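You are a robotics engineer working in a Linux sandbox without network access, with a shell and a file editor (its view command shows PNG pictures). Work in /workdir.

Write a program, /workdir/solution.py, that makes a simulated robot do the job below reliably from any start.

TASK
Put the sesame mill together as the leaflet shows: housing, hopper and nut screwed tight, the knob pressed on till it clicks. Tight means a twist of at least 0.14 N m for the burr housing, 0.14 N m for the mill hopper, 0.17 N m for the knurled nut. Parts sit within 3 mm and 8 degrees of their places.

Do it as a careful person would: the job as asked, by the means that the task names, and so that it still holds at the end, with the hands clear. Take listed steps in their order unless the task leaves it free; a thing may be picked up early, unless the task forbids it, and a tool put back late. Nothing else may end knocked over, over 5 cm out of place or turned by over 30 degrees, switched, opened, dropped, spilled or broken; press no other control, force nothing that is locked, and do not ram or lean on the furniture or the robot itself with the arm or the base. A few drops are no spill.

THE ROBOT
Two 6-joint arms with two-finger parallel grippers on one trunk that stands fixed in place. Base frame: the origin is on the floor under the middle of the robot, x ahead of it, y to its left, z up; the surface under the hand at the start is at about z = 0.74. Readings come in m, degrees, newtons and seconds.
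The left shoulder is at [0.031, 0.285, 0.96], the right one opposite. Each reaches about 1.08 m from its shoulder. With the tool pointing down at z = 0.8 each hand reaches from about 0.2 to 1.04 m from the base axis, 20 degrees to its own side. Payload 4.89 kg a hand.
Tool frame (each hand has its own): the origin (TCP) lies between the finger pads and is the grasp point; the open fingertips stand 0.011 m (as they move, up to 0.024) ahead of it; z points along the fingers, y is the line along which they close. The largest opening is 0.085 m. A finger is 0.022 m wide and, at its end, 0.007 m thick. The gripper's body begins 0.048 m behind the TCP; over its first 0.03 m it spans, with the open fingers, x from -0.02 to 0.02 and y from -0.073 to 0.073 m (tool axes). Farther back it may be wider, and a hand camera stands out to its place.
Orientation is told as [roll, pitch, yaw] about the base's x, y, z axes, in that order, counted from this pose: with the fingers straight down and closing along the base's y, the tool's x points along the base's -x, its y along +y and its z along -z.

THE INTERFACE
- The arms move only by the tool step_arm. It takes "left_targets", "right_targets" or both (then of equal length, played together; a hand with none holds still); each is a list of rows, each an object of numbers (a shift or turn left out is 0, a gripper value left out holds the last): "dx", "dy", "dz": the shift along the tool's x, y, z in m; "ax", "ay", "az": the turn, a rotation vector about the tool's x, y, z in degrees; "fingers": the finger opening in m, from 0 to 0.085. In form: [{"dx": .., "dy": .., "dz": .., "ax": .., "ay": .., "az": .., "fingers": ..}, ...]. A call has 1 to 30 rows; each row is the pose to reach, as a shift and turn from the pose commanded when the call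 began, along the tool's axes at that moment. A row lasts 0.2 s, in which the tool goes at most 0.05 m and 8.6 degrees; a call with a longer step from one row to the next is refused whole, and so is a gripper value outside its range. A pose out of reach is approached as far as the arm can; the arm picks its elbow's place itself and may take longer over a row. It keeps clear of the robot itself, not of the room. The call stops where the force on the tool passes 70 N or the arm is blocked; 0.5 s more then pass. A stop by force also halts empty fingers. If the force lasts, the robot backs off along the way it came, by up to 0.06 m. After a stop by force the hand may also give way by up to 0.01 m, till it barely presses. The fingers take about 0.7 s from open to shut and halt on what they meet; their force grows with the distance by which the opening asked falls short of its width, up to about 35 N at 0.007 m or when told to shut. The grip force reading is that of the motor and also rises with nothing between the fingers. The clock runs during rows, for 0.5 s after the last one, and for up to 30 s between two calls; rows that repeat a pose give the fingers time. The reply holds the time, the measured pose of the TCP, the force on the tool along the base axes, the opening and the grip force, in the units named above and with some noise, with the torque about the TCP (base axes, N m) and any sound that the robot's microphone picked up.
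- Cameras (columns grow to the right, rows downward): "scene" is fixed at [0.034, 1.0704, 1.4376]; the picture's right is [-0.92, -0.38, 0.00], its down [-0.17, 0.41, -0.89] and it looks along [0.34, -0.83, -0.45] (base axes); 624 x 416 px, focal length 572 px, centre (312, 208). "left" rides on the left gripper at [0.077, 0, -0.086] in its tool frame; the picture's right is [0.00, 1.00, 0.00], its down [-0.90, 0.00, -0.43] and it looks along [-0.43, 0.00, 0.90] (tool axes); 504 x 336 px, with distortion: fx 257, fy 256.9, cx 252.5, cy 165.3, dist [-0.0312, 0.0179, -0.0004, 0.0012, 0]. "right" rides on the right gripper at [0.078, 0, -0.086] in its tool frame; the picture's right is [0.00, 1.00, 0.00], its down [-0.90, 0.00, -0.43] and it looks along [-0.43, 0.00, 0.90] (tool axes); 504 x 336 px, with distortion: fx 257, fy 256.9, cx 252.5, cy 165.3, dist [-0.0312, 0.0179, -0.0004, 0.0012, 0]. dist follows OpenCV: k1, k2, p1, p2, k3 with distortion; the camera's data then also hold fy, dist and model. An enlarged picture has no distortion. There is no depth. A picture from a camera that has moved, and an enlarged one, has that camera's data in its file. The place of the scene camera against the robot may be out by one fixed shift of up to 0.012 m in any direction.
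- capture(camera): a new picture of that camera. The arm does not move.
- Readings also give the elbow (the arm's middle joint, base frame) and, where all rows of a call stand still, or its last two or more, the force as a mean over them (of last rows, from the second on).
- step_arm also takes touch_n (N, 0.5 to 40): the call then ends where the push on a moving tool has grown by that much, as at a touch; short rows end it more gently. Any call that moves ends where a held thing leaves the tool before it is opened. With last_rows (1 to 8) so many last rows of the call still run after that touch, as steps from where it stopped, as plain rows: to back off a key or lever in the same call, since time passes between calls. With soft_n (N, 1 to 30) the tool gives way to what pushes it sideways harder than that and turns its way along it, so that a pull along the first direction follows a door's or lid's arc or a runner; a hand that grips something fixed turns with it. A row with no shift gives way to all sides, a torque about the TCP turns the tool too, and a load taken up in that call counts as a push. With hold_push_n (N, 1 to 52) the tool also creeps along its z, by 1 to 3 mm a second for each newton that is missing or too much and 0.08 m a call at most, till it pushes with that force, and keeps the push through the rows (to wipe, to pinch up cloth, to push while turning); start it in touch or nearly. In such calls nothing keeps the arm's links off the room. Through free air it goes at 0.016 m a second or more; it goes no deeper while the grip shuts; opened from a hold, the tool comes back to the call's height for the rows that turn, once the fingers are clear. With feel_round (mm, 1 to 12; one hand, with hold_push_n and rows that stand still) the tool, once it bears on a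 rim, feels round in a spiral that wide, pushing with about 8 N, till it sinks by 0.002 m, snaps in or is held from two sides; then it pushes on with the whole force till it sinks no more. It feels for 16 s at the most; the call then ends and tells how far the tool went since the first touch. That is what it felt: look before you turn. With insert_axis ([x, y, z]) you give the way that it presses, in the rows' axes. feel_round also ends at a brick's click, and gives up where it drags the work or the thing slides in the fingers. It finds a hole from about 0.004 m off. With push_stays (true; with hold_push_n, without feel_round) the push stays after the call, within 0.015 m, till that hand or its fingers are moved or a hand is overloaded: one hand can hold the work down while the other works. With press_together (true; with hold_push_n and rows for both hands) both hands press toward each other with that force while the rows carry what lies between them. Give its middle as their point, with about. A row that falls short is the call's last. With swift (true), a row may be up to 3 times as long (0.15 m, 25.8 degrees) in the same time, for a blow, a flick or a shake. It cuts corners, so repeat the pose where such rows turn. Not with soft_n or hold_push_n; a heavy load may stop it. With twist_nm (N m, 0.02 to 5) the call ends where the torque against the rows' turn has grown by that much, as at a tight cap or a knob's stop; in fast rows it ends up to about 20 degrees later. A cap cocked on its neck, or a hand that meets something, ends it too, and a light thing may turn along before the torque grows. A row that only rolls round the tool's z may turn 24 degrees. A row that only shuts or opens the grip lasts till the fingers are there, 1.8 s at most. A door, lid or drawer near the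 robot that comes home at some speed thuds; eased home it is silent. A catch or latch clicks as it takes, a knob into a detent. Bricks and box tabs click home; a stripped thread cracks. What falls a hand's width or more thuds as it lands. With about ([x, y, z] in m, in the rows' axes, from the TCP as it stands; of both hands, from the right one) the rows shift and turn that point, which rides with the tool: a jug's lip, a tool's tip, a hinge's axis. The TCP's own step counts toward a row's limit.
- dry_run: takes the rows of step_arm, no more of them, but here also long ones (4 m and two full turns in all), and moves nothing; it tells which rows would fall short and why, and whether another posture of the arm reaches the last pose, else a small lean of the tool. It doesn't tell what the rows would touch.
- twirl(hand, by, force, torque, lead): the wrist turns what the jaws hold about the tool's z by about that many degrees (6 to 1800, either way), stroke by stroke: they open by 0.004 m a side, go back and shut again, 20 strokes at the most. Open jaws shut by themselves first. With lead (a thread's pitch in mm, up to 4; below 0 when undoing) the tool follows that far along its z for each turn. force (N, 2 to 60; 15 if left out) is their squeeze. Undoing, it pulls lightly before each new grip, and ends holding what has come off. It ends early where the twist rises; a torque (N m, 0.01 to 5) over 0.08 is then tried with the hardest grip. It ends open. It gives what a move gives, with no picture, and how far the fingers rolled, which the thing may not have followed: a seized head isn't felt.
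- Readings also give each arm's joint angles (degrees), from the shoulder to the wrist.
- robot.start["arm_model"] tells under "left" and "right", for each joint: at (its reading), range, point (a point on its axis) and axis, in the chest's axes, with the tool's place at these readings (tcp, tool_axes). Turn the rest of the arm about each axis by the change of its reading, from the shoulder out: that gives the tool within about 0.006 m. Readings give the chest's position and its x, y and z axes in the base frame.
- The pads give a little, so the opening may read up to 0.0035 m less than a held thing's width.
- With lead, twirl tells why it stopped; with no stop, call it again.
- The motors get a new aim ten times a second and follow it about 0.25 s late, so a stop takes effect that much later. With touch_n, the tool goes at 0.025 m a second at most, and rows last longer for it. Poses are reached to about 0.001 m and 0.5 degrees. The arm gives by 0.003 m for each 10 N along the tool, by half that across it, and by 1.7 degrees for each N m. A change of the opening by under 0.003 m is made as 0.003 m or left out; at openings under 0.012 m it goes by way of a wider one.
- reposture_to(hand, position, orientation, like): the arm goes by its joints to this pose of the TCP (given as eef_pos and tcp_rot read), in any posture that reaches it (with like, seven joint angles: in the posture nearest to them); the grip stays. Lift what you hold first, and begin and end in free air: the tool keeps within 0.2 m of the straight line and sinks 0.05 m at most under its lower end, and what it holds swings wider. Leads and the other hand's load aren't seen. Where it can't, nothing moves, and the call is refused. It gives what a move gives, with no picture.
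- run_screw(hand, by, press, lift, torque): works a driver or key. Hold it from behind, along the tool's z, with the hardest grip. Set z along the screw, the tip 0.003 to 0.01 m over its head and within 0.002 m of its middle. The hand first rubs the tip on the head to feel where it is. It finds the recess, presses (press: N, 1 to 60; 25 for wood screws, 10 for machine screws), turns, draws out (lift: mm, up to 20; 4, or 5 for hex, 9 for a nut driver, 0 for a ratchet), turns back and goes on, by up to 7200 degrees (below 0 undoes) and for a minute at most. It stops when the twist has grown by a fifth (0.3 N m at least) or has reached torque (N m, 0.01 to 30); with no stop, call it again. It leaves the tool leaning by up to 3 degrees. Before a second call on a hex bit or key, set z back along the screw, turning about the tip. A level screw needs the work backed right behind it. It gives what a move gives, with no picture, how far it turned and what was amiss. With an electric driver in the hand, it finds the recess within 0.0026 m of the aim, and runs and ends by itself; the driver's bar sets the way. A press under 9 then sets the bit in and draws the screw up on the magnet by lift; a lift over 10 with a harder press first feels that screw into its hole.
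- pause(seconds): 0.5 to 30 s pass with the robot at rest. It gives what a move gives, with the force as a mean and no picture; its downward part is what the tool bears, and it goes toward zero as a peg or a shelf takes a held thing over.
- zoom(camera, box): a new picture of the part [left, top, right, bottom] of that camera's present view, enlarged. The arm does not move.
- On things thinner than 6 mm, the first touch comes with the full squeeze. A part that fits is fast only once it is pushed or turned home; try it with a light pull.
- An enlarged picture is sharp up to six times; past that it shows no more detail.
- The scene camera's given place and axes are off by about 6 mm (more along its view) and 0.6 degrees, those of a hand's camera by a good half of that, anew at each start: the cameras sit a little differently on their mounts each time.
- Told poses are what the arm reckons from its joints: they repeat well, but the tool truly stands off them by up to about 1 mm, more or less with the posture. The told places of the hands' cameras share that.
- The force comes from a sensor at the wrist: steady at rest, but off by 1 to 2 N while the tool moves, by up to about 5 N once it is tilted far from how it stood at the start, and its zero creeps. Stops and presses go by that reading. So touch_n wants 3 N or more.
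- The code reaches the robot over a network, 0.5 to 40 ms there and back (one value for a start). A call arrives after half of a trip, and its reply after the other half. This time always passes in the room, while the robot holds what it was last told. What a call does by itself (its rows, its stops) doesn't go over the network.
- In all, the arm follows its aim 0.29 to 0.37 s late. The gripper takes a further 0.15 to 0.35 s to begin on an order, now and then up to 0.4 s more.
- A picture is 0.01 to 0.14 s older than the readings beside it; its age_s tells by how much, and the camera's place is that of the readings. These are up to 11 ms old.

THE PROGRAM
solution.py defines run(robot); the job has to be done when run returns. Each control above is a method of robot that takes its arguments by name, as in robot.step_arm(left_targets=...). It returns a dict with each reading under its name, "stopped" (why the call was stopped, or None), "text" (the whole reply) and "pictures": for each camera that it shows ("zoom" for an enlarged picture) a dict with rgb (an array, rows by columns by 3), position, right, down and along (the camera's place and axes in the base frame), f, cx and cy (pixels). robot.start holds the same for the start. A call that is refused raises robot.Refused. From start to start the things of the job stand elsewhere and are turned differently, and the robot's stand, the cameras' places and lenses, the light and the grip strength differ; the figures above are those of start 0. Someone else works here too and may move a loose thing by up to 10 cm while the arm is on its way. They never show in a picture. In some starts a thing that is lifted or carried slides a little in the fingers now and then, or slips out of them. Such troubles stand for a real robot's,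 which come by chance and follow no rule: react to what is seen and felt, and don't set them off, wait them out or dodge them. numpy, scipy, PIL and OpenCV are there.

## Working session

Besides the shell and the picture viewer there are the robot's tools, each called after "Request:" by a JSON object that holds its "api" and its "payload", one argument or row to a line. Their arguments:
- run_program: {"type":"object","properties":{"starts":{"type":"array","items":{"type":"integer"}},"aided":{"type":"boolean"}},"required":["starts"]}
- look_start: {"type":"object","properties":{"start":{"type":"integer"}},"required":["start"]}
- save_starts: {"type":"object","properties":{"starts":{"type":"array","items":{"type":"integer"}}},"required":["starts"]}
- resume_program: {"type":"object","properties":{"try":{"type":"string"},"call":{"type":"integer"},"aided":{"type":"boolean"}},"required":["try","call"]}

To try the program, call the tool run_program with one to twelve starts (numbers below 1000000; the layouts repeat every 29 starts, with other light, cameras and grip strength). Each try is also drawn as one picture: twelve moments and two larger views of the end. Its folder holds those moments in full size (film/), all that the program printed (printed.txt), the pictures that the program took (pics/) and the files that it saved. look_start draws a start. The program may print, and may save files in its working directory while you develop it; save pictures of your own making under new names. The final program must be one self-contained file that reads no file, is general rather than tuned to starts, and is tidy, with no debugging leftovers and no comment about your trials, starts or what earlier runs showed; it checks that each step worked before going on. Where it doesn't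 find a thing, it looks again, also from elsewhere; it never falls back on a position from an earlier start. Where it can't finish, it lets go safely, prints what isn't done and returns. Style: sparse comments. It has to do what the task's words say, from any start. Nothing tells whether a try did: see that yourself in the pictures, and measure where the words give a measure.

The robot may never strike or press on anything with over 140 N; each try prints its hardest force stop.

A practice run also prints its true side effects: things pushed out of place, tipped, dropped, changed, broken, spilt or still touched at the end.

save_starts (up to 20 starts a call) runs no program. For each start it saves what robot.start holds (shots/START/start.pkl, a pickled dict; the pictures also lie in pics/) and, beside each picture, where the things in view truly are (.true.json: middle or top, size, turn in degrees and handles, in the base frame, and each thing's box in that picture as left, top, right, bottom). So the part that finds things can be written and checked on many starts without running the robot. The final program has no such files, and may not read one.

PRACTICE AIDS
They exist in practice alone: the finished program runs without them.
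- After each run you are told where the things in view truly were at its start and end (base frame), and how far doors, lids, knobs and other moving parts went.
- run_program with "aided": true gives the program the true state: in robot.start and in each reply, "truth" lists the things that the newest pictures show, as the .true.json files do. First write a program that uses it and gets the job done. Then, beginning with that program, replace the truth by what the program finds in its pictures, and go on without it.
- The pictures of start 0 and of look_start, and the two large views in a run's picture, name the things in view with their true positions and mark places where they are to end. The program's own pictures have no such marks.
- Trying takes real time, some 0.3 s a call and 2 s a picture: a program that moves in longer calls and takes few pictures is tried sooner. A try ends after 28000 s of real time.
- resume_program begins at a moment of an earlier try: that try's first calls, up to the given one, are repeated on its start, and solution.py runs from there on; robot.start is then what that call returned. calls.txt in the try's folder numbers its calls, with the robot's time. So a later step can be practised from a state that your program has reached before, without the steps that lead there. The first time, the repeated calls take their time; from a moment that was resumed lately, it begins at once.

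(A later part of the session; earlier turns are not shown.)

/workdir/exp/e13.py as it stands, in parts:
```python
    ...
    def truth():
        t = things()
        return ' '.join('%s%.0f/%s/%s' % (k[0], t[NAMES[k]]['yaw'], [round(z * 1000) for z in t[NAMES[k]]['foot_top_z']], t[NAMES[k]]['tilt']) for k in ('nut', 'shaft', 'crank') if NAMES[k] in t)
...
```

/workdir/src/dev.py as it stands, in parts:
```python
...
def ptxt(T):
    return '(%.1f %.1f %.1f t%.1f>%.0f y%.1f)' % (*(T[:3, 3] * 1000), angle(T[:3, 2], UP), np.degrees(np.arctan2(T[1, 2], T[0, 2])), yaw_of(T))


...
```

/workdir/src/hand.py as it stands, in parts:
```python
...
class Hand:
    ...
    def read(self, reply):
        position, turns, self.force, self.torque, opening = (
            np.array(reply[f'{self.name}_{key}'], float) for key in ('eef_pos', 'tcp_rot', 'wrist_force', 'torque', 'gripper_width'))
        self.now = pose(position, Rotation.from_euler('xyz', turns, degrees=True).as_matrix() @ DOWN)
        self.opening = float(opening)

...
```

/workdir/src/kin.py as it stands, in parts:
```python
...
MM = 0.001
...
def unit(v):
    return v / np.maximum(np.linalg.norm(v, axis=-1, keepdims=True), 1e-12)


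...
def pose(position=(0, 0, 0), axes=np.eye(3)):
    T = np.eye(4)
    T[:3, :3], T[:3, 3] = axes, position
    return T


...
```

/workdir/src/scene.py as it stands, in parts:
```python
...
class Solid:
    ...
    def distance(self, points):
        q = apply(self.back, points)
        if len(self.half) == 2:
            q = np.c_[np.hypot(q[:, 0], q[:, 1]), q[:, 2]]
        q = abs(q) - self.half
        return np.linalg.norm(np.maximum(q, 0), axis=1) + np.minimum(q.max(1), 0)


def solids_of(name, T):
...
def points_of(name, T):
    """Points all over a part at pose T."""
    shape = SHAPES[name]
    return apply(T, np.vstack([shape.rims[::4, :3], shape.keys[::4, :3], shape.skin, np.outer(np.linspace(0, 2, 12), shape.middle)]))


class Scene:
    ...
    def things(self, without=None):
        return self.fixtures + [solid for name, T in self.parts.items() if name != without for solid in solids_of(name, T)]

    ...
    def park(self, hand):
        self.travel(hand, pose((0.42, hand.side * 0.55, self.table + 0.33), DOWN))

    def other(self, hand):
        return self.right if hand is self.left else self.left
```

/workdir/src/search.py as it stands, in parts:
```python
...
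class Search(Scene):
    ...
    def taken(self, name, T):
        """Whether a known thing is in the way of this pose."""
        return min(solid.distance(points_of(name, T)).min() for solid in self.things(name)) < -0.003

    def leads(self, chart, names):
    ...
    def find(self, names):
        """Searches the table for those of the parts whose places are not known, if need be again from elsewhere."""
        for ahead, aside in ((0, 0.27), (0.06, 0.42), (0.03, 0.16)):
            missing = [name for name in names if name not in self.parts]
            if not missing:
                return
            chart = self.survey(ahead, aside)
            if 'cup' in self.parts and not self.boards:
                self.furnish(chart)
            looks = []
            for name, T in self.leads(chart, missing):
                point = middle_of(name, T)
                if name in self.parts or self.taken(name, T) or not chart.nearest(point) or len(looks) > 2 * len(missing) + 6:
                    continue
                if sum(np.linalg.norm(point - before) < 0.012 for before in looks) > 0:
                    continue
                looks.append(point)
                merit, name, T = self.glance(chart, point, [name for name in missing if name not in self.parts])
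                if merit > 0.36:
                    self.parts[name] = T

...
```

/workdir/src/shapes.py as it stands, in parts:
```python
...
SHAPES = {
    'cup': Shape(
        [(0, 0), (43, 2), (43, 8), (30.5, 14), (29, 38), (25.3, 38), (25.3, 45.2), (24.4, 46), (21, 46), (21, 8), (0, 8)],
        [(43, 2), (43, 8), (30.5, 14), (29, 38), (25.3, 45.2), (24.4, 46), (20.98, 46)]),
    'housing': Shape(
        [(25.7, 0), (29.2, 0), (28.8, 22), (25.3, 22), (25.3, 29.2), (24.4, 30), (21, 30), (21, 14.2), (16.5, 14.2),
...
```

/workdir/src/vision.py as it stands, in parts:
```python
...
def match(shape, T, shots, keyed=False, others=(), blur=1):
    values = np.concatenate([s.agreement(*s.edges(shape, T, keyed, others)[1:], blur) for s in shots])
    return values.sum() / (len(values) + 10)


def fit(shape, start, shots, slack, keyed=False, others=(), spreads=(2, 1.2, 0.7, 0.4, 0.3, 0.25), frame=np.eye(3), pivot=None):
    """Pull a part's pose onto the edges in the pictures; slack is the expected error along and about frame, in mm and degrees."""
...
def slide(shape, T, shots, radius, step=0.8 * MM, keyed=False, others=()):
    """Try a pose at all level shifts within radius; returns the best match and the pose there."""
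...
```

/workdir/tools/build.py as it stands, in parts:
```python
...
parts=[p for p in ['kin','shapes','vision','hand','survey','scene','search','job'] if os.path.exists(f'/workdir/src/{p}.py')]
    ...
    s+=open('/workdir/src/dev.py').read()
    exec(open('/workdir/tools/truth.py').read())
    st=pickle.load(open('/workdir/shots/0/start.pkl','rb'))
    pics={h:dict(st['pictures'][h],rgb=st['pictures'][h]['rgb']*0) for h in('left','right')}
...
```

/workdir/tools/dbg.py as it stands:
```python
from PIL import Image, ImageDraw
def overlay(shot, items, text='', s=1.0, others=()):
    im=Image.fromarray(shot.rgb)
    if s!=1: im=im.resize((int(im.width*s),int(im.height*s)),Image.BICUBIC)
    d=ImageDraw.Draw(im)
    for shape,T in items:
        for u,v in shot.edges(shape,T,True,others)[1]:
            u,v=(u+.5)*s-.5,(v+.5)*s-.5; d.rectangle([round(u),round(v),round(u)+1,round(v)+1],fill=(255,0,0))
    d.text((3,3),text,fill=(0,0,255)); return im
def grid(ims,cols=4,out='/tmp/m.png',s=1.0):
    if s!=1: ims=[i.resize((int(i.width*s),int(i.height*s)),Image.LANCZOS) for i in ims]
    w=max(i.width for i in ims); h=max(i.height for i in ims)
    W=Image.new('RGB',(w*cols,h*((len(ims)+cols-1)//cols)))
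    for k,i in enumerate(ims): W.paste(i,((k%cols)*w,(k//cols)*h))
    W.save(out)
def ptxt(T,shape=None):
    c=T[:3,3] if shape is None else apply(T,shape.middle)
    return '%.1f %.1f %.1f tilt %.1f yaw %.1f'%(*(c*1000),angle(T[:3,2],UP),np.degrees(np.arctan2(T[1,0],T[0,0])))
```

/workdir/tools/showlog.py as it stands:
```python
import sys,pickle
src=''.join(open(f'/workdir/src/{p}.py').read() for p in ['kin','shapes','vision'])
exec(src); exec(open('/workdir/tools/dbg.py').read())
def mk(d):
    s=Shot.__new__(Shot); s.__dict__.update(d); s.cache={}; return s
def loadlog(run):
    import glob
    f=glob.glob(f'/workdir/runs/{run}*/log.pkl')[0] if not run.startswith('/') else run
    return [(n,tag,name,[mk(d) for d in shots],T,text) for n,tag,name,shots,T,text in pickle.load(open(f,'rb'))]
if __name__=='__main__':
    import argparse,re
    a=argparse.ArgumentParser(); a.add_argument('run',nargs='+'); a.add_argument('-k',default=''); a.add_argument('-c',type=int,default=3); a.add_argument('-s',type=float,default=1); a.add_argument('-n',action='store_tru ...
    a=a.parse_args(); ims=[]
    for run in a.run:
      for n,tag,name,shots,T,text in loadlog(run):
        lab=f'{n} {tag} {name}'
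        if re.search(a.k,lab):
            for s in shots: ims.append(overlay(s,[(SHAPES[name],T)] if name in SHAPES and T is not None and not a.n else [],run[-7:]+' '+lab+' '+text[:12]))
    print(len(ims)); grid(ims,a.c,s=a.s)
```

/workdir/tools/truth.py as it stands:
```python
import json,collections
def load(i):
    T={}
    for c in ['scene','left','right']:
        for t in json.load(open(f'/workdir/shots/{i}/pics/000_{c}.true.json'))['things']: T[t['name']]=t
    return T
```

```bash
            hand.follow([turned(shifted(hand.aim, UP * 0.0005), self.axis, wrap(self.crank_heading() - yaw_of(hand.load)))], pace=0.5)
        self.let_go(hand)
        if name in ('cone', 'ring'):
            self.confirm(hand, name)
        self.done(name)

    def stroke(self, hand, degrees, pitch, **options):
        """Turns the held part clockwise along its thread; returns whether the twist stopped it, and how far it got."""
        centre, before = hand.load[:3, 3], hand.yaw
        path = [shifted(turned(hand.aim, centre, -a), -UP * pitch * MM * a / 360) for a in np.linspace(0, degrees, int(degrees / 8) + 2)[1:]]
        stopped = hand.follow(path, **options)
        return bool(stopped), (before - hand.yaw + 30) % 360 - 30

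    def regrip(self, hand, centre, middle, yaw):
        """Takes a new grip at that yaw, going there by way of the middle one."""
        name, height, foot = hand.part, hand.now[2, 3], hand.load[2, 3]
        hand.ease()
        hand.grip(width_of(name) + 0.01)
        hand.aim = hand.now
        path = [pose((*centre[:2], height), facing(a)) for a in np.linspace(middle + wrap(hand.yaw - middle), yaw, 3)]
        hand.follow(path, rest=1)
        hand.settle(path[-1])
        hand.grip(0)
        hand.held = inv(hand.now) @ pose((*centre[:2], foot))
        if abs(hand.opening - width_of(name)) > 0.004:
            raise Failure(f'the grip on the {name} was lost')

    def screw_on(self, name):
        """Screws housing or hopper home; the push keeps the cup from turning along."""
        hand = self.fetch(name)
        self.bring(hand)
        snapshot(self, name + '_on')  # DEV
        self.mill.append(name)
        self.parts[name] = self.seat(name)
        centre, total, push, twist = hand.load[:3, 3], 0, 18, 0
        while total < 800 and not (twist > 0.19 and total > 470):
            if wrap(hand.yaw + 110, 400) < 15:
                self.regrip(hand, centre, 0, 110)
            hand.push(push)
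            stopped, gain = self.stroke(hand, hand.yaw + 110, 0, hold_push_n=push, twist_nm=np.clip(0.18 - hand.torque[2], 0.08, 0.3))
            total += max(gain, 5)
            if stopped:
                hand.push(push)
                total += self.stroke(hand, 9, 0, hold_push_n=push, pace=0.35, rest=1)[1]
            twist = hand.torque[2]
            print('[%d] stroke' % COUNT[0], round(total), stopped, 'foot %.1f' % ((hand.load[2, 3] - self.seat(name)[2, 3]) / MM), hand.force, hand.torque, hand.opening)  # DEV
        sunk = hand.load[2, 3] - self.seat(name)[2, 3] < 0.003
        self.let_go(hand)
        self.parts[name] = self.seat(name)
        if not (twist > 0.19 and sunk):
            raise Failure(f'the {name} is not screwed tight')

    def screw_nut(self):
        """Screws the nut home while the other hand's fingers stand either side of the crank's arm."""
        hand = self.fetch('nut')
        helper = self.other(hand)
        self.bring(hand)
        snapshot(self, 'nut_on')  # DEV
        self.mill.append('nut')
        self.parts['nut'] = self.seat('nut')
        middle = yaw_of(self.parts['crank'])
        fork = backed(self.seat('crank', middle) @ pose((0.057, 0, 0), facing(180, 52)), 0.014)
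        self.travel(helper, backed(fork, 0.05), 0.04)
        try:
            helper.follow([fork], touch_n=4)
            helper.grip(0.016)
            total, stopped = 0, False
            while total < 2800 and not (stopped and total > 1900):
                if wrap(hand.yaw - middle + 75, 400) < 15:
                    self.regrip(hand, self.axis, middle, middle + 75)
                stopped, gain = self.stroke(hand, wrap(hand.yaw - middle) + 75, 1, twist_nm=np.clip(0.2 - hand.torque[2], 0.1, 0.3))
                total += max(gain, 15)
                print('[%d] stroke' % COUNT[0], round(total), stopped, 'foot %.1f' % ((hand.load[2, 3] - self.seat('nut')[2, 3]) / MM), hand.force, hand.torque, hand.opening)  # DEV
            twists = []
            # the pads slip on the knurl at about twice the twist asked for; short strokes keep the nut between them
            for yaw in (75, -15, 45):
                self.regrip(hand, self.axis, middle, middle + yaw)
                for _ in range(3):
                    self.stroke(hand, 12, 0, pace=0.4, rest=1)
                    twists.append(hand.torque[2])
            print('[%d] twists' % COUNT[0], twists)  # DEV
            self.let_go(hand)
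        finally:
            helper.grip(0.04)
            helper.follow([backed(fork, 0.05)], pace=0.5)
        self.parts['nut'] = self.seat('nut')
        self.park(helper)
        if max(twists) < 0.2:
            raise Failure('the nut is not screwed tight')

    def press_knob(self):
        """Sets the knob on the crank's pin and presses on its top with both fingertips till it clicks."""
        hand = self.fetch('knob')
        hand.snapped = False
        self.bring(hand)
        snapshot(self, 'knob_on')  # DEV
        self.let_go(hand)
        self.mill.append('knob')
        hand.grip(0.013)
        above = pose(np.r_[self.parts['knob'][:2, 3], hand.aim[2, 3]], facing(yaw_of(self.parts['crank']) - 90 * np.sign(self.parts['crank'][1, 0])))
        hand.follow([above], rest=1)
        hand.settle(above)
        touched = hand.follow([shifted(above, -UP * 0.016)], touch_n=4)
        for force in (14, 24, 34, 44):
            if touched and not hand.snapped:
                hand.push(force, 5)
                print('[%d] press' % COUNT[0], force, hand.force, ptxt(hand.now @ pose(axes=DOWN)), hand.snapped)  # DEV
        hand.ease()
        hand.follow([above], pace=0.5)
        if not hand.snapped:
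            raise Failure('the knob did not click')

    def free_hands(self):
        """Puts back what is held; a part that is on the mill is only let go."""
        for hand in self.hands:
            try:
                if hand.part in self.mill:
                    self.let_go(hand)
                elif hand.part:
                    self.set_down(hand, self.origins[hand.part])
            except Dropped:
                hand.part = None

    def prepare(self):
        for attempt in range(3):
            self.find(['cup'])
            if 'cup' not in self.parts:
                break
            try:
                for hand in self.hands:
                    if not hand.misfit.any():
                        self.calibrate(hand)
                return self.find(ORDER)
            except Failure as trouble:
                print(f'Again: {trouble}.')
                del self.parts['cup']
        raise Failure('the cup was not found')

    def fit_part(self, name):
        step = {'housing': self.screw_on, 'hopper': self.screw_on, 'nut': lambda _: self.screw_nut(), 'knob': lambda _: self.press_knob()}.get(name, self.set_in)
        for attempt in range(6):
            try:
                return step(name)
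            except Failure as trouble:
                if isinstance(trouble, Dropped):
                    for hand in self.hands:
                        hand.part = None
                self.free_hands()
                if name in self.mill or attempt == 5:
                    raise
                print(f'Again: {trouble}.')


def run(robot):
    job = Job(robot)
    left = list(ORDER)
    left = resume(job, left)  # DEV
    try:
        if len(left) == len(ORDER):  # DEV
            job.prepare()  # DEV
        while left:
            snapshot(job, 'pre_' + left[0])  # DEV
            job.fit_part(left[0])
            left.pop(0)
        print('The mill is put together.')
    except (Failure, robot.Refused) as trouble:
        print(f'Not finished: {trouble}. Not done: {", ".join(left)}.')
    for hand in job.hands:
        try:
            job.park(hand)
        except (Failure, robot.Refused) as trouble:
            print(f'Not parked: {trouble}.')
EOF
python - <<'EOF'
p='/workdir/src/dev.py'; s=open(p).read()
a=s.index('def note('); b=s.index('class Proxy')
s=s[:a]+'''def note(tag, name, shots, T, text='', quiet=False):
    if not quiet:
        print('[%d]' % COUNT[0], tag, name, '' if T is None else ptxt(T), text)
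    LOG.append((COUNT[0], tag, name, [{k: v for k, v in s.__dict__.items() if k != 'cache'} for s in shots], T, text))


'''+s[b:]
s=s.replace("""            if o['stopped'] and VERBOSE:
                print('[%d] STOP' % COUNT[0], o['stopped'][:200])""","""            CLOCK[0] = o.get('t', CLOCK[0])
            if o['stopped'] and 'as much as was asked' not in o['stopped'] and 'amount asked' not in o['stopped']:
                print('[%d] STOP' % COUNT[0], o['stopped'][:200])""")
s=s.replace("VERBOSE = True\n","CLOCK = [0]\n")
a=s.index('def snapshot('); b=s.index('def true_survey')
s=s[:a]+'''def snapshot(job, tag):
    state = dict(count=COUNT[0], job={k: v for k, v in job.__dict__.items() if k not in ('hands', 'fixtures', 'left', 'right')},
                 fixtures=[(s.back, s.half) for s in job.fixtures],
                 hands=[{k: v for k, v in h.__dict__.items() if k not in ('robot', 'links')} for h in job.hands])
    pickle.dump(state, open('state_%s.pkl' % tag, 'wb'))
    print('[%d] snapshot %s t=%.0f' % (COUNT[0], tag, CLOCK[0]))


def restore(job):
    state = pickle.loads(zlib.decompress(base64.b64decode(STATE)))
    COUNT[0] = state['count']
    job.__dict__.update(state['job'])
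    for h, d in zip(job.hands, state['hands']):
        h.__dict__.update(d)
    job.fixtures = [Solid(inv(b), *half) for b, half in state['fixtures']]


def resume(job, left):
    if STATE:
        restore(job)
    return [name for name in left if name not in job.mill]


'''+s[b:]
s=s.replace("have = {t['name']: t for t in job.robot.start['truth']}","have = {t['name']: t for t in job.left.robot.start['truth']}\n    job.fixtures = []")
s=s.replace("""    finally:
""","""    finally:
        print('end t=%.0f calls=%d' % (CLOCK[0], COUNT[0]))
""")
open(p,'w').write(s)
p='/workdir/src/job.py'; s=open(p).read()
s=s.replace("""        if len(left) == len(ORDER):  # DEV
            job.prepare()  # DEV
""","""        job.prepare = (lambda: None) if job.boards else job.prepare  # DEV
        job.prepare()
        del job.prepare  # DEV
""")
open(p,'w').write(s)
for p in ('/workdir/tools/build.py','/workdir/tools/sv.py'):
    s=open(p).read()
    s=s.replace("'survey','scene','job']","'survey','scene','search','job']").replace("['kin','shapes','vision','hand','scene']+(['survey'] if os.path.exists('/workdir/src/survey.py') else [])","['kin','shapes','vision','hand','survey','scene','search']")
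    open(p,'w').write(s)
p='/workdir/src/survey.py'; s=open(p).read()
s=s.replace('distance < 0.68','distance < 0.7')
open(p,'w').write(s)
EOF
cat > exp/f1.py <<'EOF'
def main(robot):
    job = Job(robot)
    job.prepare()
    snapshot(job, 'pre_housing')
    print('missing', [n for n in ORDER if n not in job.parts])
EOF
python tools/build.py --exp exp/f1.py; wc solution.py
```

```text
 1521  9254 97367 solution.py
```

```bash
cd /workdir && python - <<'EOF'
p='/workdir/src/search.py'; s=open(p).read()
s=s.replace("""        for hand in self.hands:
            self.park(self.other(hand))
            for x in""","""        for hand in sorted(self.hands, key=lambda hand: hand.side * hand.aim[1, 3]):
            for x in""")
s=s.replace("(0.03, 0.16)","(0.03, 0.2)")
open(p,'w').write(s)
EOF
python tools/build.py --exp exp/f1.py; timeout 300 python tools/mock.py 0 2>&1 | tail -30
```

```text
Traceback (most recent call last):
  File "solution.py", line 1504, in run
    main(Proxy(robot))
    ~~~~^^^^^^^^^^^^^^
  File "solution.py", line 1518, in main
    job.prepare()
    ~~~~~~~~~~~^^
  File "solution.py", line 1376, in prepare
    raise Failure('the cup was not found')
Failure: the cup was not found

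end t=0 calls=36
calls 18 rows 131 pics 18
```

Request:
{"api": "run_program", "payload": {
  "starts": [0,8,13,15],
  "aided": true
}}

```text
start 0: the program ran to its end; ended at 42 s after 36 calls; force stops 0; side effects: none; picture: runs/030_start0/film.png
truly, at the start (base frame, m): mill cup middle [0.501, -0.068, 0.763], turned 67.0 degrees; mill shaft middle [0.514, 0.16, 0.803], turned -90.0 degrees; cone burr middle [0.473, 0.293, 0.762], turned 75.0 degrees; ring burr middle [0.444, 0.05, 0.752], turned -112.0 degrees; spacer sleeve middle [0.635, 0.377, 0.762], turned -31.0 degrees; hopper lid middle [0.24, -0.208, 0.748], turned -160.0 degrees; mill crank middle [0.523, -0.287, 0.768], turned -87.0 degrees; burr housing middle [0.298, 0.157, 0.764], turned -174.0 degrees; mill hopper middle [0.43, -0.237, 0.774], turned -8.0 degrees; knurled nut middle [0.455, -0.339, 0.757], turned -131.0 degrees; crank knob middle [0.405, -0.538, 0.752], turned 90.0 degrees; crank board middle [0.435, -0.33, 0.749], turned -87.0 degrees; burr board middle [0.424, 0.24, 0.752], turned -90.0 degrees; mill leaflet middle [0.729, 0.008, 0.873], turned -94.0 degrees
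truly, at the end (base frame, m): mill cup middle [0.501, -0.068, 0.763], turned 67.0 degrees; mill shaft middle [0.514, 0.16, 0.803], turned -90.0 degrees; cone burr middle [0.473, 0.293, 0.762], turned 75.0 degrees; ring burr middle [0.444, 0.05, 0.752], turned -112.0 degrees; spacer sleeve middle [0.635, 0.377, 0.762], turned -31.0 degrees; hopper lid middle [0.24, -0.208, 0.748], turned -160.0 degrees; mill crank middle [0.523, -0.287, 0.768], turned -87.0 degrees; burr housing middle [0.298, 0.157, 0.764], turned -174.0 degrees; mill hopper middle [0.43, -0.237, 0.774], turned -8.0 degrees; knurled nut middle [0.455, -0.339, 0.757], turned -131.0 degrees; crank knob middle [0.405, -0.538, 0.752], turned 90.0 degrees; burr board middle [0.424, 0.24, 0.752], turned -90.0 degrees; crank board middle [0.435, -0.33, 0.749], turned -87.0 degrees
Traceback (most recent call last):
  File "solution.py", line 1504, in run
    main(Proxy(robot))
    ~~~~^^^^^^^^^^^^^^
  File "solution.py", line 1518, in main
    job.prepare()
    ~~~~~~~~~~~^^
  File "solution.py", line 1376, in prepare
    raise Failure('the cup was not found')
<run_path>.Failure: the cup was not found

end t=42 calls=36

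start 8: the program ran to its end; ended at 41 s after 36 calls; force stops 0; side effects: none; picture: runs/030_start8/film.png
truly, at the start (base frame, m): mill cup middle [0.853, 0.026, 0.763], turned 126.0 degrees; mill shaft middle [0.864, 0.26, 0.803], turned -90.0 degrees; cone burr middle [0.757, 0.395, 0.762], turned 62.0 degrees; ring burr middle [0.944, 0.354, 0.752], turned -77.0 degrees; spacer sleeve middle [0.645, 0.372, 0.771], turned 3.0 degrees; hopper lid middle [0.635, -0.195, 0.757], turned 57.0 degrees; mill crank middle [0.867, -0.228, 0.768], turned -94.0 degrees; burr housing middle [0.701, 0.139, 0.755], turned -12.0 degrees; mill hopper middle [0.628, -0.396, 0.77], turned 101.0 degrees; knurled nut middle [0.777, -0.206, 0.757], turned 56.0 degrees; crank knob middle [0.651, -0.334, 0.761], turned -63.0 degrees; burr board middle [0.774, 0.34, 0.752], turned -90.0 degrees; crank board middle [0.774, -0.259, 0.749], turned -94.0 degrees
truly, at the end (base frame, m): mill cup middle [0.853, 0.026, 0.763], turned 126.0 degrees; mill shaft middle [0.864, 0.26, 0.803], turned -90.0 degrees; cone burr middle [0.757, 0.395, 0.762], turned 62.0 degrees; ring burr middle [0.944, 0.354, 0.752], turned -77.0 degrees; spacer sleeve middle [0.645, 0.372, 0.771], turned 3.0 degrees; hopper lid middle [0.635, -0.195, 0.757], turned 57.0 degrees; mill crank middle [0.867, -0.228, 0.768], turned -94.0 degrees; burr housing middle [0.701, 0.139, 0.755], turned -12.0 degrees; mill hopper middle [0.628, -0.396, 0.77], turned 101.0 degrees; knurled nut middle [0.777, -0.206, 0.757], turned 56.0 degrees; crank knob middle [0.651, -0.334, 0.761], turned -63.0 degrees
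Traceback (most recent call last):
  File "solution.py", line 1504, in run
    main(Proxy(robot))
    ~~~~^^^^^^^^^^^^^^
  File "solution.py", line 1518, in main
    job.prepare()
    ~~~~~~~~~~~^^
  File "solution.py", line 1376, in prepare
    raise Failure('the cup was not found')
<run_path>.Failure: the cup was not found

end t=41 calls=36

start 13: the program ran to its end; ended at 41 s after 36 calls; force stops 0; side effects: none; picture: runs/030_start13/film.png
truly, at the start (base frame, m): mill cup middle [0.68, 0.075, 0.763], turned 50.0 degrees; mill shaft middle [0.679, 0.285, 0.803], turned -90.0 degrees; cone burr middle [0.606, 0.346, 0.762], turned 75.0 degrees; ring burr middle [0.779, 0.488, 0.752], turned -155.0 degrees; spacer sleeve middle [0.534, 0.255, 0.771], turned 18.0 degrees; hopper lid middle [0.55, -0.017, 0.748], turned 102.0 degrees; mill crank middle [0.697, -0.203, 0.768], turned -100.0 degrees; burr housing middle [0.47, 0.449, 0.764], turned -46.0 degrees; mill hopper middle [0.668, -0.334, 0.774], turned -14.0 degrees; knurled nut middle [0.659, -0.184, 0.757], turned -118.0 degrees; crank knob middle [0.462, -0.138, 0.755], turned 169.0 degrees; crank board middle [0.602, -0.225, 0.749], turned -100.0 degrees; burr board middle [0.589, 0.366, 0.752], turned -90.0 degrees; mill leaflet middle [0.891, 0.045, 0.873], turned -89.0 degrees
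truly, at the end (base frame, m): mill cup middle [0.68, 0.075, 0.763], turned 50.0 degrees; mill shaft middle [0.679, 0.285, 0.803], turned -90.0 degrees; cone burr middle [0.606, 0.346, 0.762], turned 75.0 degrees; ring burr middle [0.779, 0.488, 0.752], turned -155.0 degrees; spacer sleeve middle [0.534, 0.255, 0.771], turned 18.0 degrees; hopper lid middle [0.55, -0.017, 0.748], turned 102.0 degrees; mill crank middle [0.697, -0.203, 0.768], turned -100.0 degrees; burr housing middle [0.47, 0.449, 0.764], turned -46.0 degrees; mill hopper middle [0.668, -0.334, 0.774], turned -14.0 degrees; knurled nut middle [0.659, -0.184, 0.757], turned -118.0 degrees; crank knob middle [0.462, -0.138, 0.755], turned 169.0 degrees; crank board middle [0.602, -0.225, 0.749], turned -100.0 degrees
Traceback (most recent call last):
  File "solution.py", line 1504, in run
    main(Proxy(robot))
    ~~~~^^^^^^^^^^^^^^
  File "solution.py", line 1518, in main
    job.prepare()
    ~~~~~~~~~~~^^
  File "solution.py", line 1376, in prepare
    raise Failure('the cup was not found')
<run_path>.Failure: the cup was not found

end t=41 calls=36

start 15: the program ran to its end; ended at 41 s after 36 calls; force stops 0; side effects: none; picture: runs/030_start15/film.png
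truly, at the start (base frame, m): mill cup middle [0.416, 0.022, 0.763], turned -42.0 degrees; mill shaft middle [0.519, 0.213, 0.803], turned -79.0 degrees; cone burr middle [0.409, 0.237, 0.762], turned 52.0 degrees; ring burr middle [0.285, 0.138, 0.757], turned 82.0 degrees; spacer sleeve middle [0.408, 0.349, 0.771], turned -68.0 degrees; hopper lid middle [0.483, -0.468, 0.756], turned -173.0 degrees; mill crank middle [0.525, -0.294, 0.768], turned -90.0 degrees; burr housing middle [0.703, 0.297, 0.755], turned 166.0 degrees; mill hopper middle [0.282, -0.247, 0.771], turned -130.0 degrees; knurled nut middle [0.378, -0.336, 0.757], turned -71.0 degrees; crank knob middle [0.393, -0.148, 0.752], turned -33.0 degrees; mill leaflet middle [0.74, -0.069, 0.873], turned -79.0 degrees; burr board middle [0.416, 0.274, 0.752], turned -79.0 degrees; crank board middle [0.435, -0.332, 0.749], turned -90.0 degrees
truly, at the end (base frame, m): mill cup middle [0.416, 0.022, 0.763], turned -42.0 degrees; mill shaft middle [0.519, 0.213, 0.803], turned -79.0 degrees; cone burr middle [0.409, 0.237, 0.762], turned 52.0 degrees; ring burr middle [0.285, 0.138, 0.757], turned 82.0 degrees; spacer sleeve middle [0.408, 0.349, 0.771], turned -68.0 degrees; hopper lid middle [0.483, -0.468, 0.756], turned -173.0 degrees; mill crank middle [0.525, -0.294, 0.768], turned -90.0 degrees; burr housing middle [0.703, 0.297, 0.755], turned 166.0 degrees; mill hopper middle [0.282, -0.247, 0.771], turned -130.0 degrees; knurled nut middle [0.378, -0.336, 0.757], turned -71.0 degrees; crank knob middle [0.393, -0.148, 0.752], turned -33.0 degrees; burr board middle [0.416, 0.274, 0.752], turned -79.0 degrees; crank board middle [0.435, -0.332, 0.749], turned -90.0 degrees
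Traceback (most recent call last):
  File "solution.py", line 1504, in run
    main(Proxy(robot))
    ~~~~^^^^^^^^^^^^^^
  File "solution.py", line 1518, in main
    job.prepare()
    ~~~~~~~~~~~^^
  File "solution.py", line 1376, in prepare
    raise Failure('the cup was not found')
<run_path>.Failure: the cup was not found

end t=42 calls=36
```

```bash
cd /workdir && python - <<'EOF'
p='/workdir/src/search.py'; s=open(p).read()
s=s.replace('''        """Whether a known thing is in the way of this pose."""
        return min(solid.distance(points_of(name, T)).min() for solid in self.things(name)) < -0.003
''','''        """Whether a known part is in the way of this pose."""
        points = points_of(name, T)
        return any(solid.distance(points).min() < -0.003 for other, at in self.parts.items() for solid in solids_of(other, at))
''')
s=s.replace("""                if sum(np.linalg.norm(point - before) < 0.012 for before in looks) > 0:""","""                if any(np.linalg.norm(point - before) < 0.012 for before in looks):""")
open(p,'w').write(s)
p='/workdir/tools/mock.py'; s=open(p).read()
s=s.replace("exec(open('/workdir/tools/truth.py').read())","exec(open('/workdir/tools/truth.py').read())\nG['likeness']=lambda *a:1.0")
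open(p,'w').write(s)
EOF
python tools/build.py --exp exp/f1.py; time timeout 500 python tools/mock.py 0 2>&1 | cut -c1-200 | tail -40
```

```text
[14] glance cup (500.9 -68.8 741.4 t0.1>73 y0.0) 0.85 | 
calibrate left 6 [  0.01  -0.19  -0.09  -0.64  -0.06   0.05 500.98 -67.99 785.45] 0.181
calibrate right 6 [ -0.04  -0.24  -0.11  -0.9    0.19   0.14 500.99 -68.   785.46] 0.187
boards [[0.258, 0.59, 0.0], [0.258, -0.593, 0.0]] leaflet (572.5 -25.0 739.5 t0.0>0 y19.5)
[60] glance knob (404.3 -550.1 754.3 t83.3>90 y89.9) 0.88 | housing 0.11 shaft 0.09 cone 0.50 ring 0.24 sleeve 0.40 hopper 0.10 lid 0.17 crank 0.21 nut 0.64
[62] glance lid (239.6 -208.6 742.2 t1.8>54 y-0.0) 0.90 | housing 0.37 shaft 0.17 cone 0.23 ring 0.26 sleeve 0.78 hopper 0.41 crank 0.16 nut 0.26
[63] glance sleeve (634.6 374.7 747.7 t0.4>-100 y-0.0) 0.84 | housing 0.10 shaft 0.20 cone 0.58 ring 0.13 hopper 0.06 crank 0.35 nut 0.27
[65] glance nut (455.0 -338.8 751.1 t1.9>72 y-0.0) 0.91 | housing 0.11 shaft 0.20 cone 0.42 ring 0.26 hopper 0.10 crank 0.23
[67] glance ring (444.2 51.3 741.6 t1.0>-83 y-90.1) 0.91 | housing 0.36 shaft 0.11 cone 0.24 hopper 0.34 crank 0.20
[69] glance hopper (297.5 149.6 744.1 t13.7>90 y90.0) 0.75 | housing 0.67 shaft 0.15 cone 0.22 crank 0.18
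[71] glance cone (473.0 293.4 741.2 t0.3>105 y0.0) 0.90 | housing 0.10 shaft 0.40 crank 0.61
[72] glance crank (520.8 -255.2 764.2 t0.7>177 y-170.6) 0.61 | housing 0.07 shaft 0.21
[73] glance housing (427.0 -229.8 755.2 t24.6>-60 y-59.9) 0.43 | shaft 0.28
[74] glance shaft (468.9 68.6 739.8 t1.2>78 y-0.0) 0.13 | 
[75] glance None  0.00 | shaft 0.00
[88] glance shaft (452.0 84.1 738.9 t0.6>22 y-0.0) 0.09 | 
[90] glance shaft (456.9 -357.4 739.3 t1.5>-26 y0.0) 0.14 | 
[102] snapshot pre_housing t=0
missing ['shaft']
end t=0 calls=102
calls 50 rows 497 pics 52
real	0m21.224s
user	0m21.650s
sys	0m0.263s
```

Request:
{"api": "run_program", "payload": {
  "starts": [0,8,13,15],
  "aided": true
}}

```text
start 0: the program ran to its end; ended at 105 s after 65 calls; force stops 0; side effects: none; picture: runs/031_start0/film.png
truly, at the start (base frame, m): mill cup middle [0.501, -0.068, 0.763], turned 67.0 degrees; mill shaft middle [0.514, 0.16, 0.803], turned -90.0 degrees; cone burr middle [0.473, 0.293, 0.762], turned 75.0 degrees; ring burr middle [0.444, 0.05, 0.752], turned -112.0 degrees; spacer sleeve middle [0.635, 0.377, 0.762], turned -31.0 degrees; hopper lid middle [0.24, -0.208, 0.748], turned -160.0 degrees; mill crank middle [0.523, -0.287, 0.768], turned -87.0 degrees; burr housing middle [0.298, 0.157, 0.764], turned -174.0 degrees; mill hopper middle [0.43, -0.237, 0.774], turned -8.0 degrees; knurled nut middle [0.455, -0.339, 0.757], turned -131.0 degrees; crank knob middle [0.405, -0.538, 0.752], turned 90.0 degrees; crank board middle [0.435, -0.33, 0.749], turned -87.0 degrees; burr board middle [0.424, 0.24, 0.752], turned -90.0 degrees; mill leaflet middle [0.729, 0.008, 0.873], turned -94.0 degrees
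truly, at the end (base frame, m): mill cup middle [0.501, -0.068, 0.763], turned 67.0 degrees; mill shaft middle [0.514, 0.16, 0.803], turned -90.0 degrees; cone burr middle [0.473, 0.293, 0.762], turned 75.0 degrees; ring burr middle [0.444, 0.05, 0.752], turned -112.0 degrees; spacer sleeve middle [0.635, 0.377, 0.762], turned -31.0 degrees; mill crank middle [0.523, -0.287, 0.768], turned -87.0 degrees; burr housing middle [0.298, 0.157, 0.764], turned -174.0 degrees; mill hopper middle [0.43, -0.237, 0.774], turned -8.0 degrees; knurled nut middle [0.455, -0.339, 0.757], turned -131.0 degrees; crank knob middle [0.405, -0.538, 0.752], turned 90.0 degrees; mill leaflet middle [0.729, 0.008, 0.873], turned -94.0 degrees; crank board middle [0.435, -0.33, 0.749], turned -87.0 degrees; burr board middle [0.424, 0.24, 0.752], turned -90.0 degrees
[14] glance cup (498.4 -68.8 733.4 t1.4>140 y-0.1) 0.63 | 
calibrate left 6 [ -1.74 -18.51  33.53   1.3    7.78  -3.38 501.73 -67.45 745.23] 0.122
calibrate right 1 [ -0.    -0.    -0.     2.7    4.17   1.8  503.98 -69.09 746.13] 1.788
Again: the views of the right camera do not agree.
[45] glance cup (497.1 -52.5 705.0 t1.7>-23 y0.0) 0.43 | 
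calibrate right 1 [ -0.     0.     0.    -3.42  -1.66  -0.78 498.52 -68.09 746.06] 0.323
Again: the views of the right camera do not agree.
[62] glance cup (497.4 -49.9 703.2 t0.6>-86 y0.0) 0.40 | 
calibrate right 1 [ -0.     0.    -0.   -12.7   -7.47  -2.71 501.46 -69.81 745.41] 0.501
Again: the views of the right camera do not agree.
Traceback (most recent call last):
  File "solution.py", line 1505, in run
    main(Proxy(robot))
    ~~~~^^^^^^^^^^^^^^
  File "solution.py", line 1519, in main
    job.prepare()
    ~~~~~~~~~~~^^
  File "solution.py", line 1377, in prepare
    raise Failure('the cup was not found')
<run_path>.Failure: the cup was not found

end t=105 calls=65

start 8: the program ran to its end; ended at 146 s after 108 calls; force stops 0; side effects: none; picture: runs/031_start8/film.png
truly, at the start (base frame, m): mill cup middle [0.853, 0.026, 0.763], turned 126.0 degrees; mill shaft middle [0.864, 0.26, 0.803], turned -90.0 degrees; cone burr middle [0.757, 0.395, 0.762], turned 62.0 degrees; ring burr middle [0.944, 0.354, 0.752], turned -77.0 degrees; spacer sleeve middle [0.645, 0.372, 0.771], turned 3.0 degrees; hopper lid middle [0.635, -0.195, 0.757], turned 57.0 degrees; mill crank middle [0.867, -0.228, 0.768], turned -94.0 degrees; burr housing middle [0.701, 0.139, 0.755], turned -12.0 degrees; mill hopper middle [0.628, -0.396, 0.77], turned 101.0 degrees; knurled nut middle [0.777, -0.206, 0.757], turned 56.0 degrees; crank knob middle [0.651, -0.334, 0.761], turned -63.0 degrees; burr board middle [0.774, 0.34, 0.752], turned -90.0 degrees; crank board middle [0.774, -0.259, 0.749], turned -94.0 degrees
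truly, at the end (base frame, m): mill cup middle [0.853, 0.026, 0.763], turned 126.0 degrees; mill shaft middle [0.864, 0.26, 0.803], turned -90.0 degrees; cone burr middle [0.757, 0.395, 0.762], turned 62.0 degrees; ring burr middle [0.944, 0.354, 0.752], turned -77.0 degrees; spacer sleeve middle [0.645, 0.372, 0.771], turned 3.0 degrees; hopper lid middle [0.635, -0.195, 0.757], turned 57.0 degrees; mill crank middle [0.867, -0.228, 0.768], turned -94.0 degrees; burr housing middle [0.701, 0.139, 0.755], turned -12.0 degrees; mill hopper middle [0.628, -0.396, 0.77], turned 101.0 degrees; knurled nut middle [0.777, -0.206, 0.757], turned 56.0 degrees; crank knob middle [0.651, -0.334, 0.761], turned -63.0 degrees; mill leaflet middle [1.087, 0.095, 0.873], turned -87.0 degrees; burr board middle [0.774, 0.34, 0.752], turned -90.0 degrees; crank board middle [0.774, -0.259, 0.749], turned -94.0 degrees
[14] glance cup (902.9 345.4 739.0 t0.8>26 y0.0) 0.12 | 
[15] glance cup (690.3 147.6 729.9 t3.6>-33 y0.0) 0.25 | 
[17] glance cup (640.0 -402.3 735.8 t2.4>-152 y-0.0) 0.15 | 
[18] glance cup (1010.0 263.8 740.4 t1.6>89 y-0.0) 0.09 | 
[19] glance cup (1020.3 -78.1 742.3 t0.3>68 y-0.0) 0.09 | 
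[20] glance cup (1008.1 263.9 740.0 t1.7>39 y-0.0) 0.10 | 
[21] glance cup (590.4 -499.7 739.5 t0.7>-17 y0.0) 0.08 | 
[35] glance cup (850.3 32.8 733.7 t0.9>-95 y-0.0) 0.62 | 
calibrate left 3 [  0.39  -1.69   8.5   -2.64  -2.62 -14.74 854.39  25.22 769.1 ] 1.946
Again: the views of the left camera do not agree.
[57] glance cup (847.9 29.4 735.4 t1.3>92 y0.0) 0.60 | 
calibrate left 3 [ -0.47   1.43   0.68  -4.71  -5.58  21.89 852.66  25.2  777.79] 2.342
Again: the views of the left camera do not agree.
[79] glance cup (904.4 344.6 738.9 t2.7>134 y0.0) 0.11 | 
[80] glance cup (688.0 147.5 732.0 t4.4>-3 y0.0) 0.23 | 
[82] glance cup (639.1 -400.9 737.7 t3.2>-133 y-0.1) 0.14 | 
[83] glance cup (1017.4 278.7 738.3 t0.6>17 y0.0) 0.07 | 
[84] glance cup (1009.8 264.5 738.7 t1.2>36 y-0.0) 0.10 | 
[85] glance cup (1022.5 -78.2 741.3 t1.6>112 y0.0) 0.09 | 
[86] glance cup (590.4 -500.0 738.7 t1.0>-44 y0.0) 0.08 | 
[100] glance cup (850.0 33.0 733.5 t0.9>-95 y-0.0) 0.64 | 
calibrate left 3 [ -1.19   1.16  -0.12  -8.1   -2.97  22.38 852.46  25.17 779.09] 1.888
Again: the views of the left camera do not agree.
Traceback (most recent call last):
  File "solution.py", line 1505, in run
    main(Proxy(robot))
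    ~~~~^^^^^^^^^^^^^^
  File "solution.py", line 1519, in main
    job.prepare()
    ~~~~~~~~~~~^^
  File "solution.py", line 1377, in prepare
    raise Failure('the cup was not found')
<run_path>.Failure: the cup was not found

end t=146 calls=108

start 13: the program ran to its end; ended at 131 s after 84 calls; force stops 0; side effects: none; picture: runs/031_start13/film.png
truly, at the start (base frame, m): mill cup middle [0.68, 0.075, 0.763], turned 50.0 degrees; mill shaft middle [0.679, 0.285, 0.803], turned -90.0 degrees; cone burr middle [0.606, 0.346, 0.762], turned 75.0 degrees; ring burr middle [0.779, 0.488, 0.752], turned -155.0 degrees; spacer sleeve middle [0.534, 0.255, 0.771], turned 18.0 degrees; hopper lid middle [0.55, -0.017, 0.748], turned 102.0 degrees; mill crank middle [0.697, -0.203, 0.768], turned -100.0 degrees; burr housing middle [0.47, 0.449, 0.764], turned -46.0 degrees; mill hopper middle [0.668, -0.334, 0.774], turned -14.0 degrees; knurled nut middle [0.659, -0.184, 0.757], turned -118.0 degrees; crank knob middle [0.462, -0.138, 0.755], turned 169.0 degrees; crank board middle [0.602, -0.225, 0.749], turned -100.0 degrees; burr board middle [0.589, 0.366, 0.752], turned -90.0 degrees; mill leaflet middle [0.891, 0.045, 0.873], turned -89.0 degrees
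truly, at the end (base frame, m): mill cup middle [0.68, 0.075, 0.763], turned 50.0 degrees; mill shaft middle [0.679, 0.285, 0.803], turned -90.0 degrees; cone burr middle [0.606, 0.346, 0.762], turned 75.0 degrees; ring burr middle [0.779, 0.488, 0.752], turned -155.0 degrees; spacer sleeve middle [0.534, 0.255, 0.771], turned 18.0 degrees; hopper lid middle [0.55, -0.017, 0.748], turned 102.0 degrees; mill crank middle [0.697, -0.203, 0.768], turned -100.0 degrees; burr housing middle [0.47, 0.449, 0.764], turned -46.0 degrees; mill hopper middle [0.668, -0.334, 0.774], turned -14.0 degrees; knurled nut middle [0.659, -0.184, 0.757], turned -118.0 degrees; crank knob middle [0.462, -0.138, 0.755], turned 169.0 degrees; mill leaflet middle [0.891, 0.045, 0.873], turned -89.0 degrees; burr board middle [0.589, 0.366, 0.752], turned -90.0 degrees; crank board middle [0.602, -0.225, 0.749], turned -100.0 degrees; napkin middle [0.712, -0.644, 0.763], its own corners [[0.72, -0.66, 0.74], [0.803, -0.628, 0.741], [0.652, -0.625, 0.793], [0.617, -0.601, 0.741]], 15% lying open
[14] glance cup (690.3 74.7 730.7 t0.9>-176 y0.0) 0.66 | 
calibrate left 6 [  0.78 -57.83 106.42  -0.13  -6.26   4.56 681.14  74.96 653.78] 2.371
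Again: the views of the left camera do not agree.
[42] glance cup (689.8 74.4 731.0 t0.6>120 y0.0) 0.71 | 
calibrate left 6 [  0.19  -9.09   3.66  -0.57  -4.79   8.21 680.74  75.13 771.63] 2.332
Again: the views of the left camera do not agree.
[70] glance cup (690.5 74.8 730.8 t0.8>173 y0.0) 0.71 | 
calibrate left 6 [  0.63  27.68 -74.49  -2.07  -4.12  -1.79 680.83  74.87 857.93] 2.322
Again: the views of the left camera do not agree.
Traceback (most recent call last):
  File "solution.py", line 1505, in run
    main(Proxy(robot))
    ~~~~^^^^^^^^^^^^^^
  File "solution.py", line 1519, in main
    job.prepare()
    ~~~~~~~~~~~^^
  File "solution.py", line 1377, in prepare
    raise Failure('the cup was not found')
<run_path>.Failure: the cup was not found

end t=131 calls=84

start 15: the program ran to its end; ended at 125 s after 78 calls; force stops 0; side effects: none; picture: runs/031_start15/film.png
truly, at the start (base frame, m): mill cup middle [0.416, 0.022, 0.763], turned -42.0 degrees; mill shaft middle [0.519, 0.213, 0.803], turned -79.0 degrees; cone burr middle [0.409, 0.237, 0.762], turned 52.0 degrees; ring burr middle [0.285, 0.138, 0.757], turned 82.0 degrees; spacer sleeve middle [0.408, 0.349, 0.771], turned -68.0 degrees; hopper lid middle [0.483, -0.468, 0.756], turned -173.0 degrees; mill crank middle [0.525, -0.294, 0.768], turned -90.0 degrees; burr housing middle [0.703, 0.297, 0.755], turned 166.0 degrees; mill hopper middle [0.282, -0.247, 0.771], turned -130.0 degrees; knurled nut middle [0.378, -0.336, 0.757], turned -71.0 degrees; crank knob middle [0.393, -0.148, 0.752], turned -33.0 degrees; mill leaflet middle [0.74, -0.069, 0.873], turned -79.0 degrees; burr board middle [0.416, 0.274, 0.752], turned -79.0 degrees; crank board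 middle [0.435, -0.332, 0.749], turned -90.0 degrees
truly, at the end (base frame, m): mill cup middle [0.416, 0.022, 0.763], turned -42.0 degrees; mill shaft middle [0.519, 0.213, 0.803], turned -79.0 degrees; cone burr middle [0.409, 0.237, 0.762], turned 52.0 degrees; ring burr middle [0.285, 0.138, 0.757], turned 82.0 degrees; spacer sleeve middle [0.408, 0.349, 0.771], turned -68.0 degrees; hopper lid middle [0.483, -0.468, 0.756], turned -173.0 degrees; mill crank middle [0.525, -0.294, 0.768], turned -90.0 degrees; burr housing middle [0.703, 0.297, 0.755], turned 166.0 degrees; mill hopper middle [0.282, -0.247, 0.771], turned -130.0 degrees; knurled nut middle [0.378, -0.336, 0.757], turned -71.0 degrees; crank knob middle [0.393, -0.148, 0.752], turned -33.0 degrees; burr board middle [0.416, 0.274, 0.752], turned -79.0 degrees; mill leaflet middle [0.74, -0.069, 0.873], turned -79.0 degrees
[14] glance cup (417.5 27.0 734.3 t0.9>-133 y0.1) 0.68 | 
calibrate left 6 [ -3.76 -37.86  70.86  -5.4   -3.31   3.41 415.8   22.63 699.9 ] 2.067
Again: the views of the left camera do not agree.
[42] glance cup (417.4 27.0 734.0 t0.9>-123 y0.0) 0.66 | 
calibrate left 6 [ -4.12  37.49 -85.84  -2.45   0.86  -1.53 415.48  22.19 874.31] 0.143
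Again: the cup is not where it was.
[75] glance cup (701.9 298.1 813.5 t0.5>-5 y0.0) 0.37 | 
Again: the cup is not where it was.
Traceback (most recent call last):
  File "solution.py", line 1505, in run
    main(Proxy(robot))
    ~~~~^^^^^^^^^^^^^^
  File "solution.py", line 1519, in main
    job.prepare()
    ~~~~~~~~~~~^^
  File "solution.py", line 1377, in prepare
    raise Failure('the cup was not found')
<run_path>.Failure: the cup was not found

end t=125 calls=78
```

```bash
cd /workdir && python tools/showlog.py 031_start13 031_start8 -k '^(1|2|3|4)[0-9] calibrate' -c 4 -s 0.75
```

```text
12
```

View /tmp/m.png

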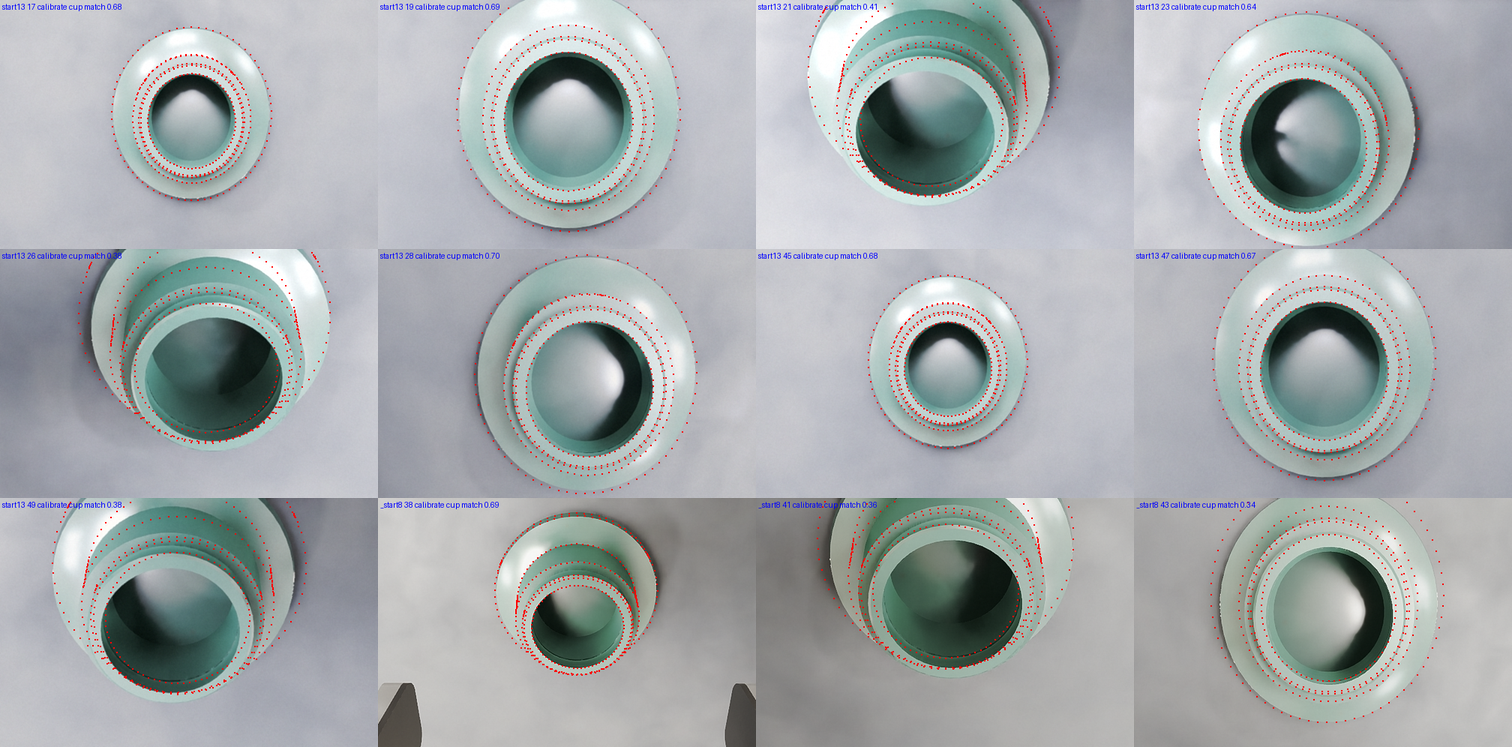

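```bash
cd /workdir && cat > /tmp/fitcup.py <<'EOF'
import sys; sys.argv=['x']
__name__='m'
exec(open('/workdir/tools/showlog.py').read())
from scipy.optimize import minimize
np.set_printoptions(precision=2,suppress=True,linewidth=200)
L=[l for r in('031_start13','031_start8','031_start0','031_start15') for l in [l for l in loadlog(r) if l[1]=='calibrate'][:6]]
cup=SHAPES['cup']; data=[]
for n,tag,name,shots,T,text in L:
    sh=shots[0]; c=[]
    for dz in range(-15,16,5):
        P=pose(T[:3,3]+dz*MM*unit(sh.eye-T[:3,3]))
        P=fit(cup,slide(cup,P,[sh],0.006)[1],[sh],[3,3,3,.5,.5,1]); c.append((match(cup,P,[sh]),dz,P))
    v,dz,P=max(c,key=lambda t:t[0]); print(n,'%.2f'%v,dz,ptxt(P)); data.append((sh,P))
grid([overlay(sh,[(cup,P)],s=1.5) for sh,P in [data[k] for k in (2,4,6,3)]],2)
EOF
python /tmp/fitcup.py
```

```text
17 0.68 10 687.4 75.4 733.6 tilt 0.2 yaw 0.0
19 0.68 5 686.4 74.9 733.5 tilt 1.1 yaw 0.0
21 0.67 -5 681.1 67.3 732.8 tilt 0.8 yaw -0.0
23 0.64 -5 681.2 68.0 733.0 tilt 0.7 yaw 0.0
26 0.70 -10 680.2 82.7 732.8 tilt 0.9 yaw 0.0
28 0.70 -5 680.7 81.6 733.4 tilt 0.5 yaw -0.0
38 0.68 5 854.4 27.1 730.7 tilt 0.6 yaw -0.0
41 0.64 -10 852.3 26.2 731.1 tilt 0.1 yaw 0.0
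43 0.73 -10 852.7 25.3 731.7 tilt 1.3 yaw -0.0
60 0.66 5 854.5 26.6 730.1 tilt 0.8 yaw 0.0
63 0.63 -10 852.3 26.4 731.3 tilt 0.2 yaw 0.0
65 0.71 -15 852.5 25.5 731.7 tilt 1.0 yaw 0.0
17 0.58 -5 505.1 -68.4 736.7 tilt 1.4 yaw 0.0
19 0.62 5 503.4 -66.7 737.7 tilt 1.0 yaw 0.0
21 0.66 -5 501.7 -70.5 736.9 tilt 0.5 yaw 0.0
23 0.64 5 502.7 -69.5 737.5 tilt 0.9 yaw -0.0
26 0.64 0 501.7 -64.0 737.1 tilt 0.8 yaw -0.0
28 0.69 -5 501.2 -65.4 737.3 tilt 0.7 yaw 0.0
17 0.62 -10 418.0 27.6 734.2 tilt 1.2 yaw -0.0
19 0.59 0 417.3 26.2 734.8 tilt 1.4 yaw 0.0
21 0.62 -5 419.8 19.0 733.9 tilt 0.6 yaw 0.0
23 0.65 -5 420.6 19.6 734.7 tilt 1.3 yaw 0.0
26 0.62 5 411.9 25.2 734.5 tilt 0.3 yaw 0.0
28 0.70 5 411.7 24.1 734.9 tilt 1.2 yaw 0.0
```

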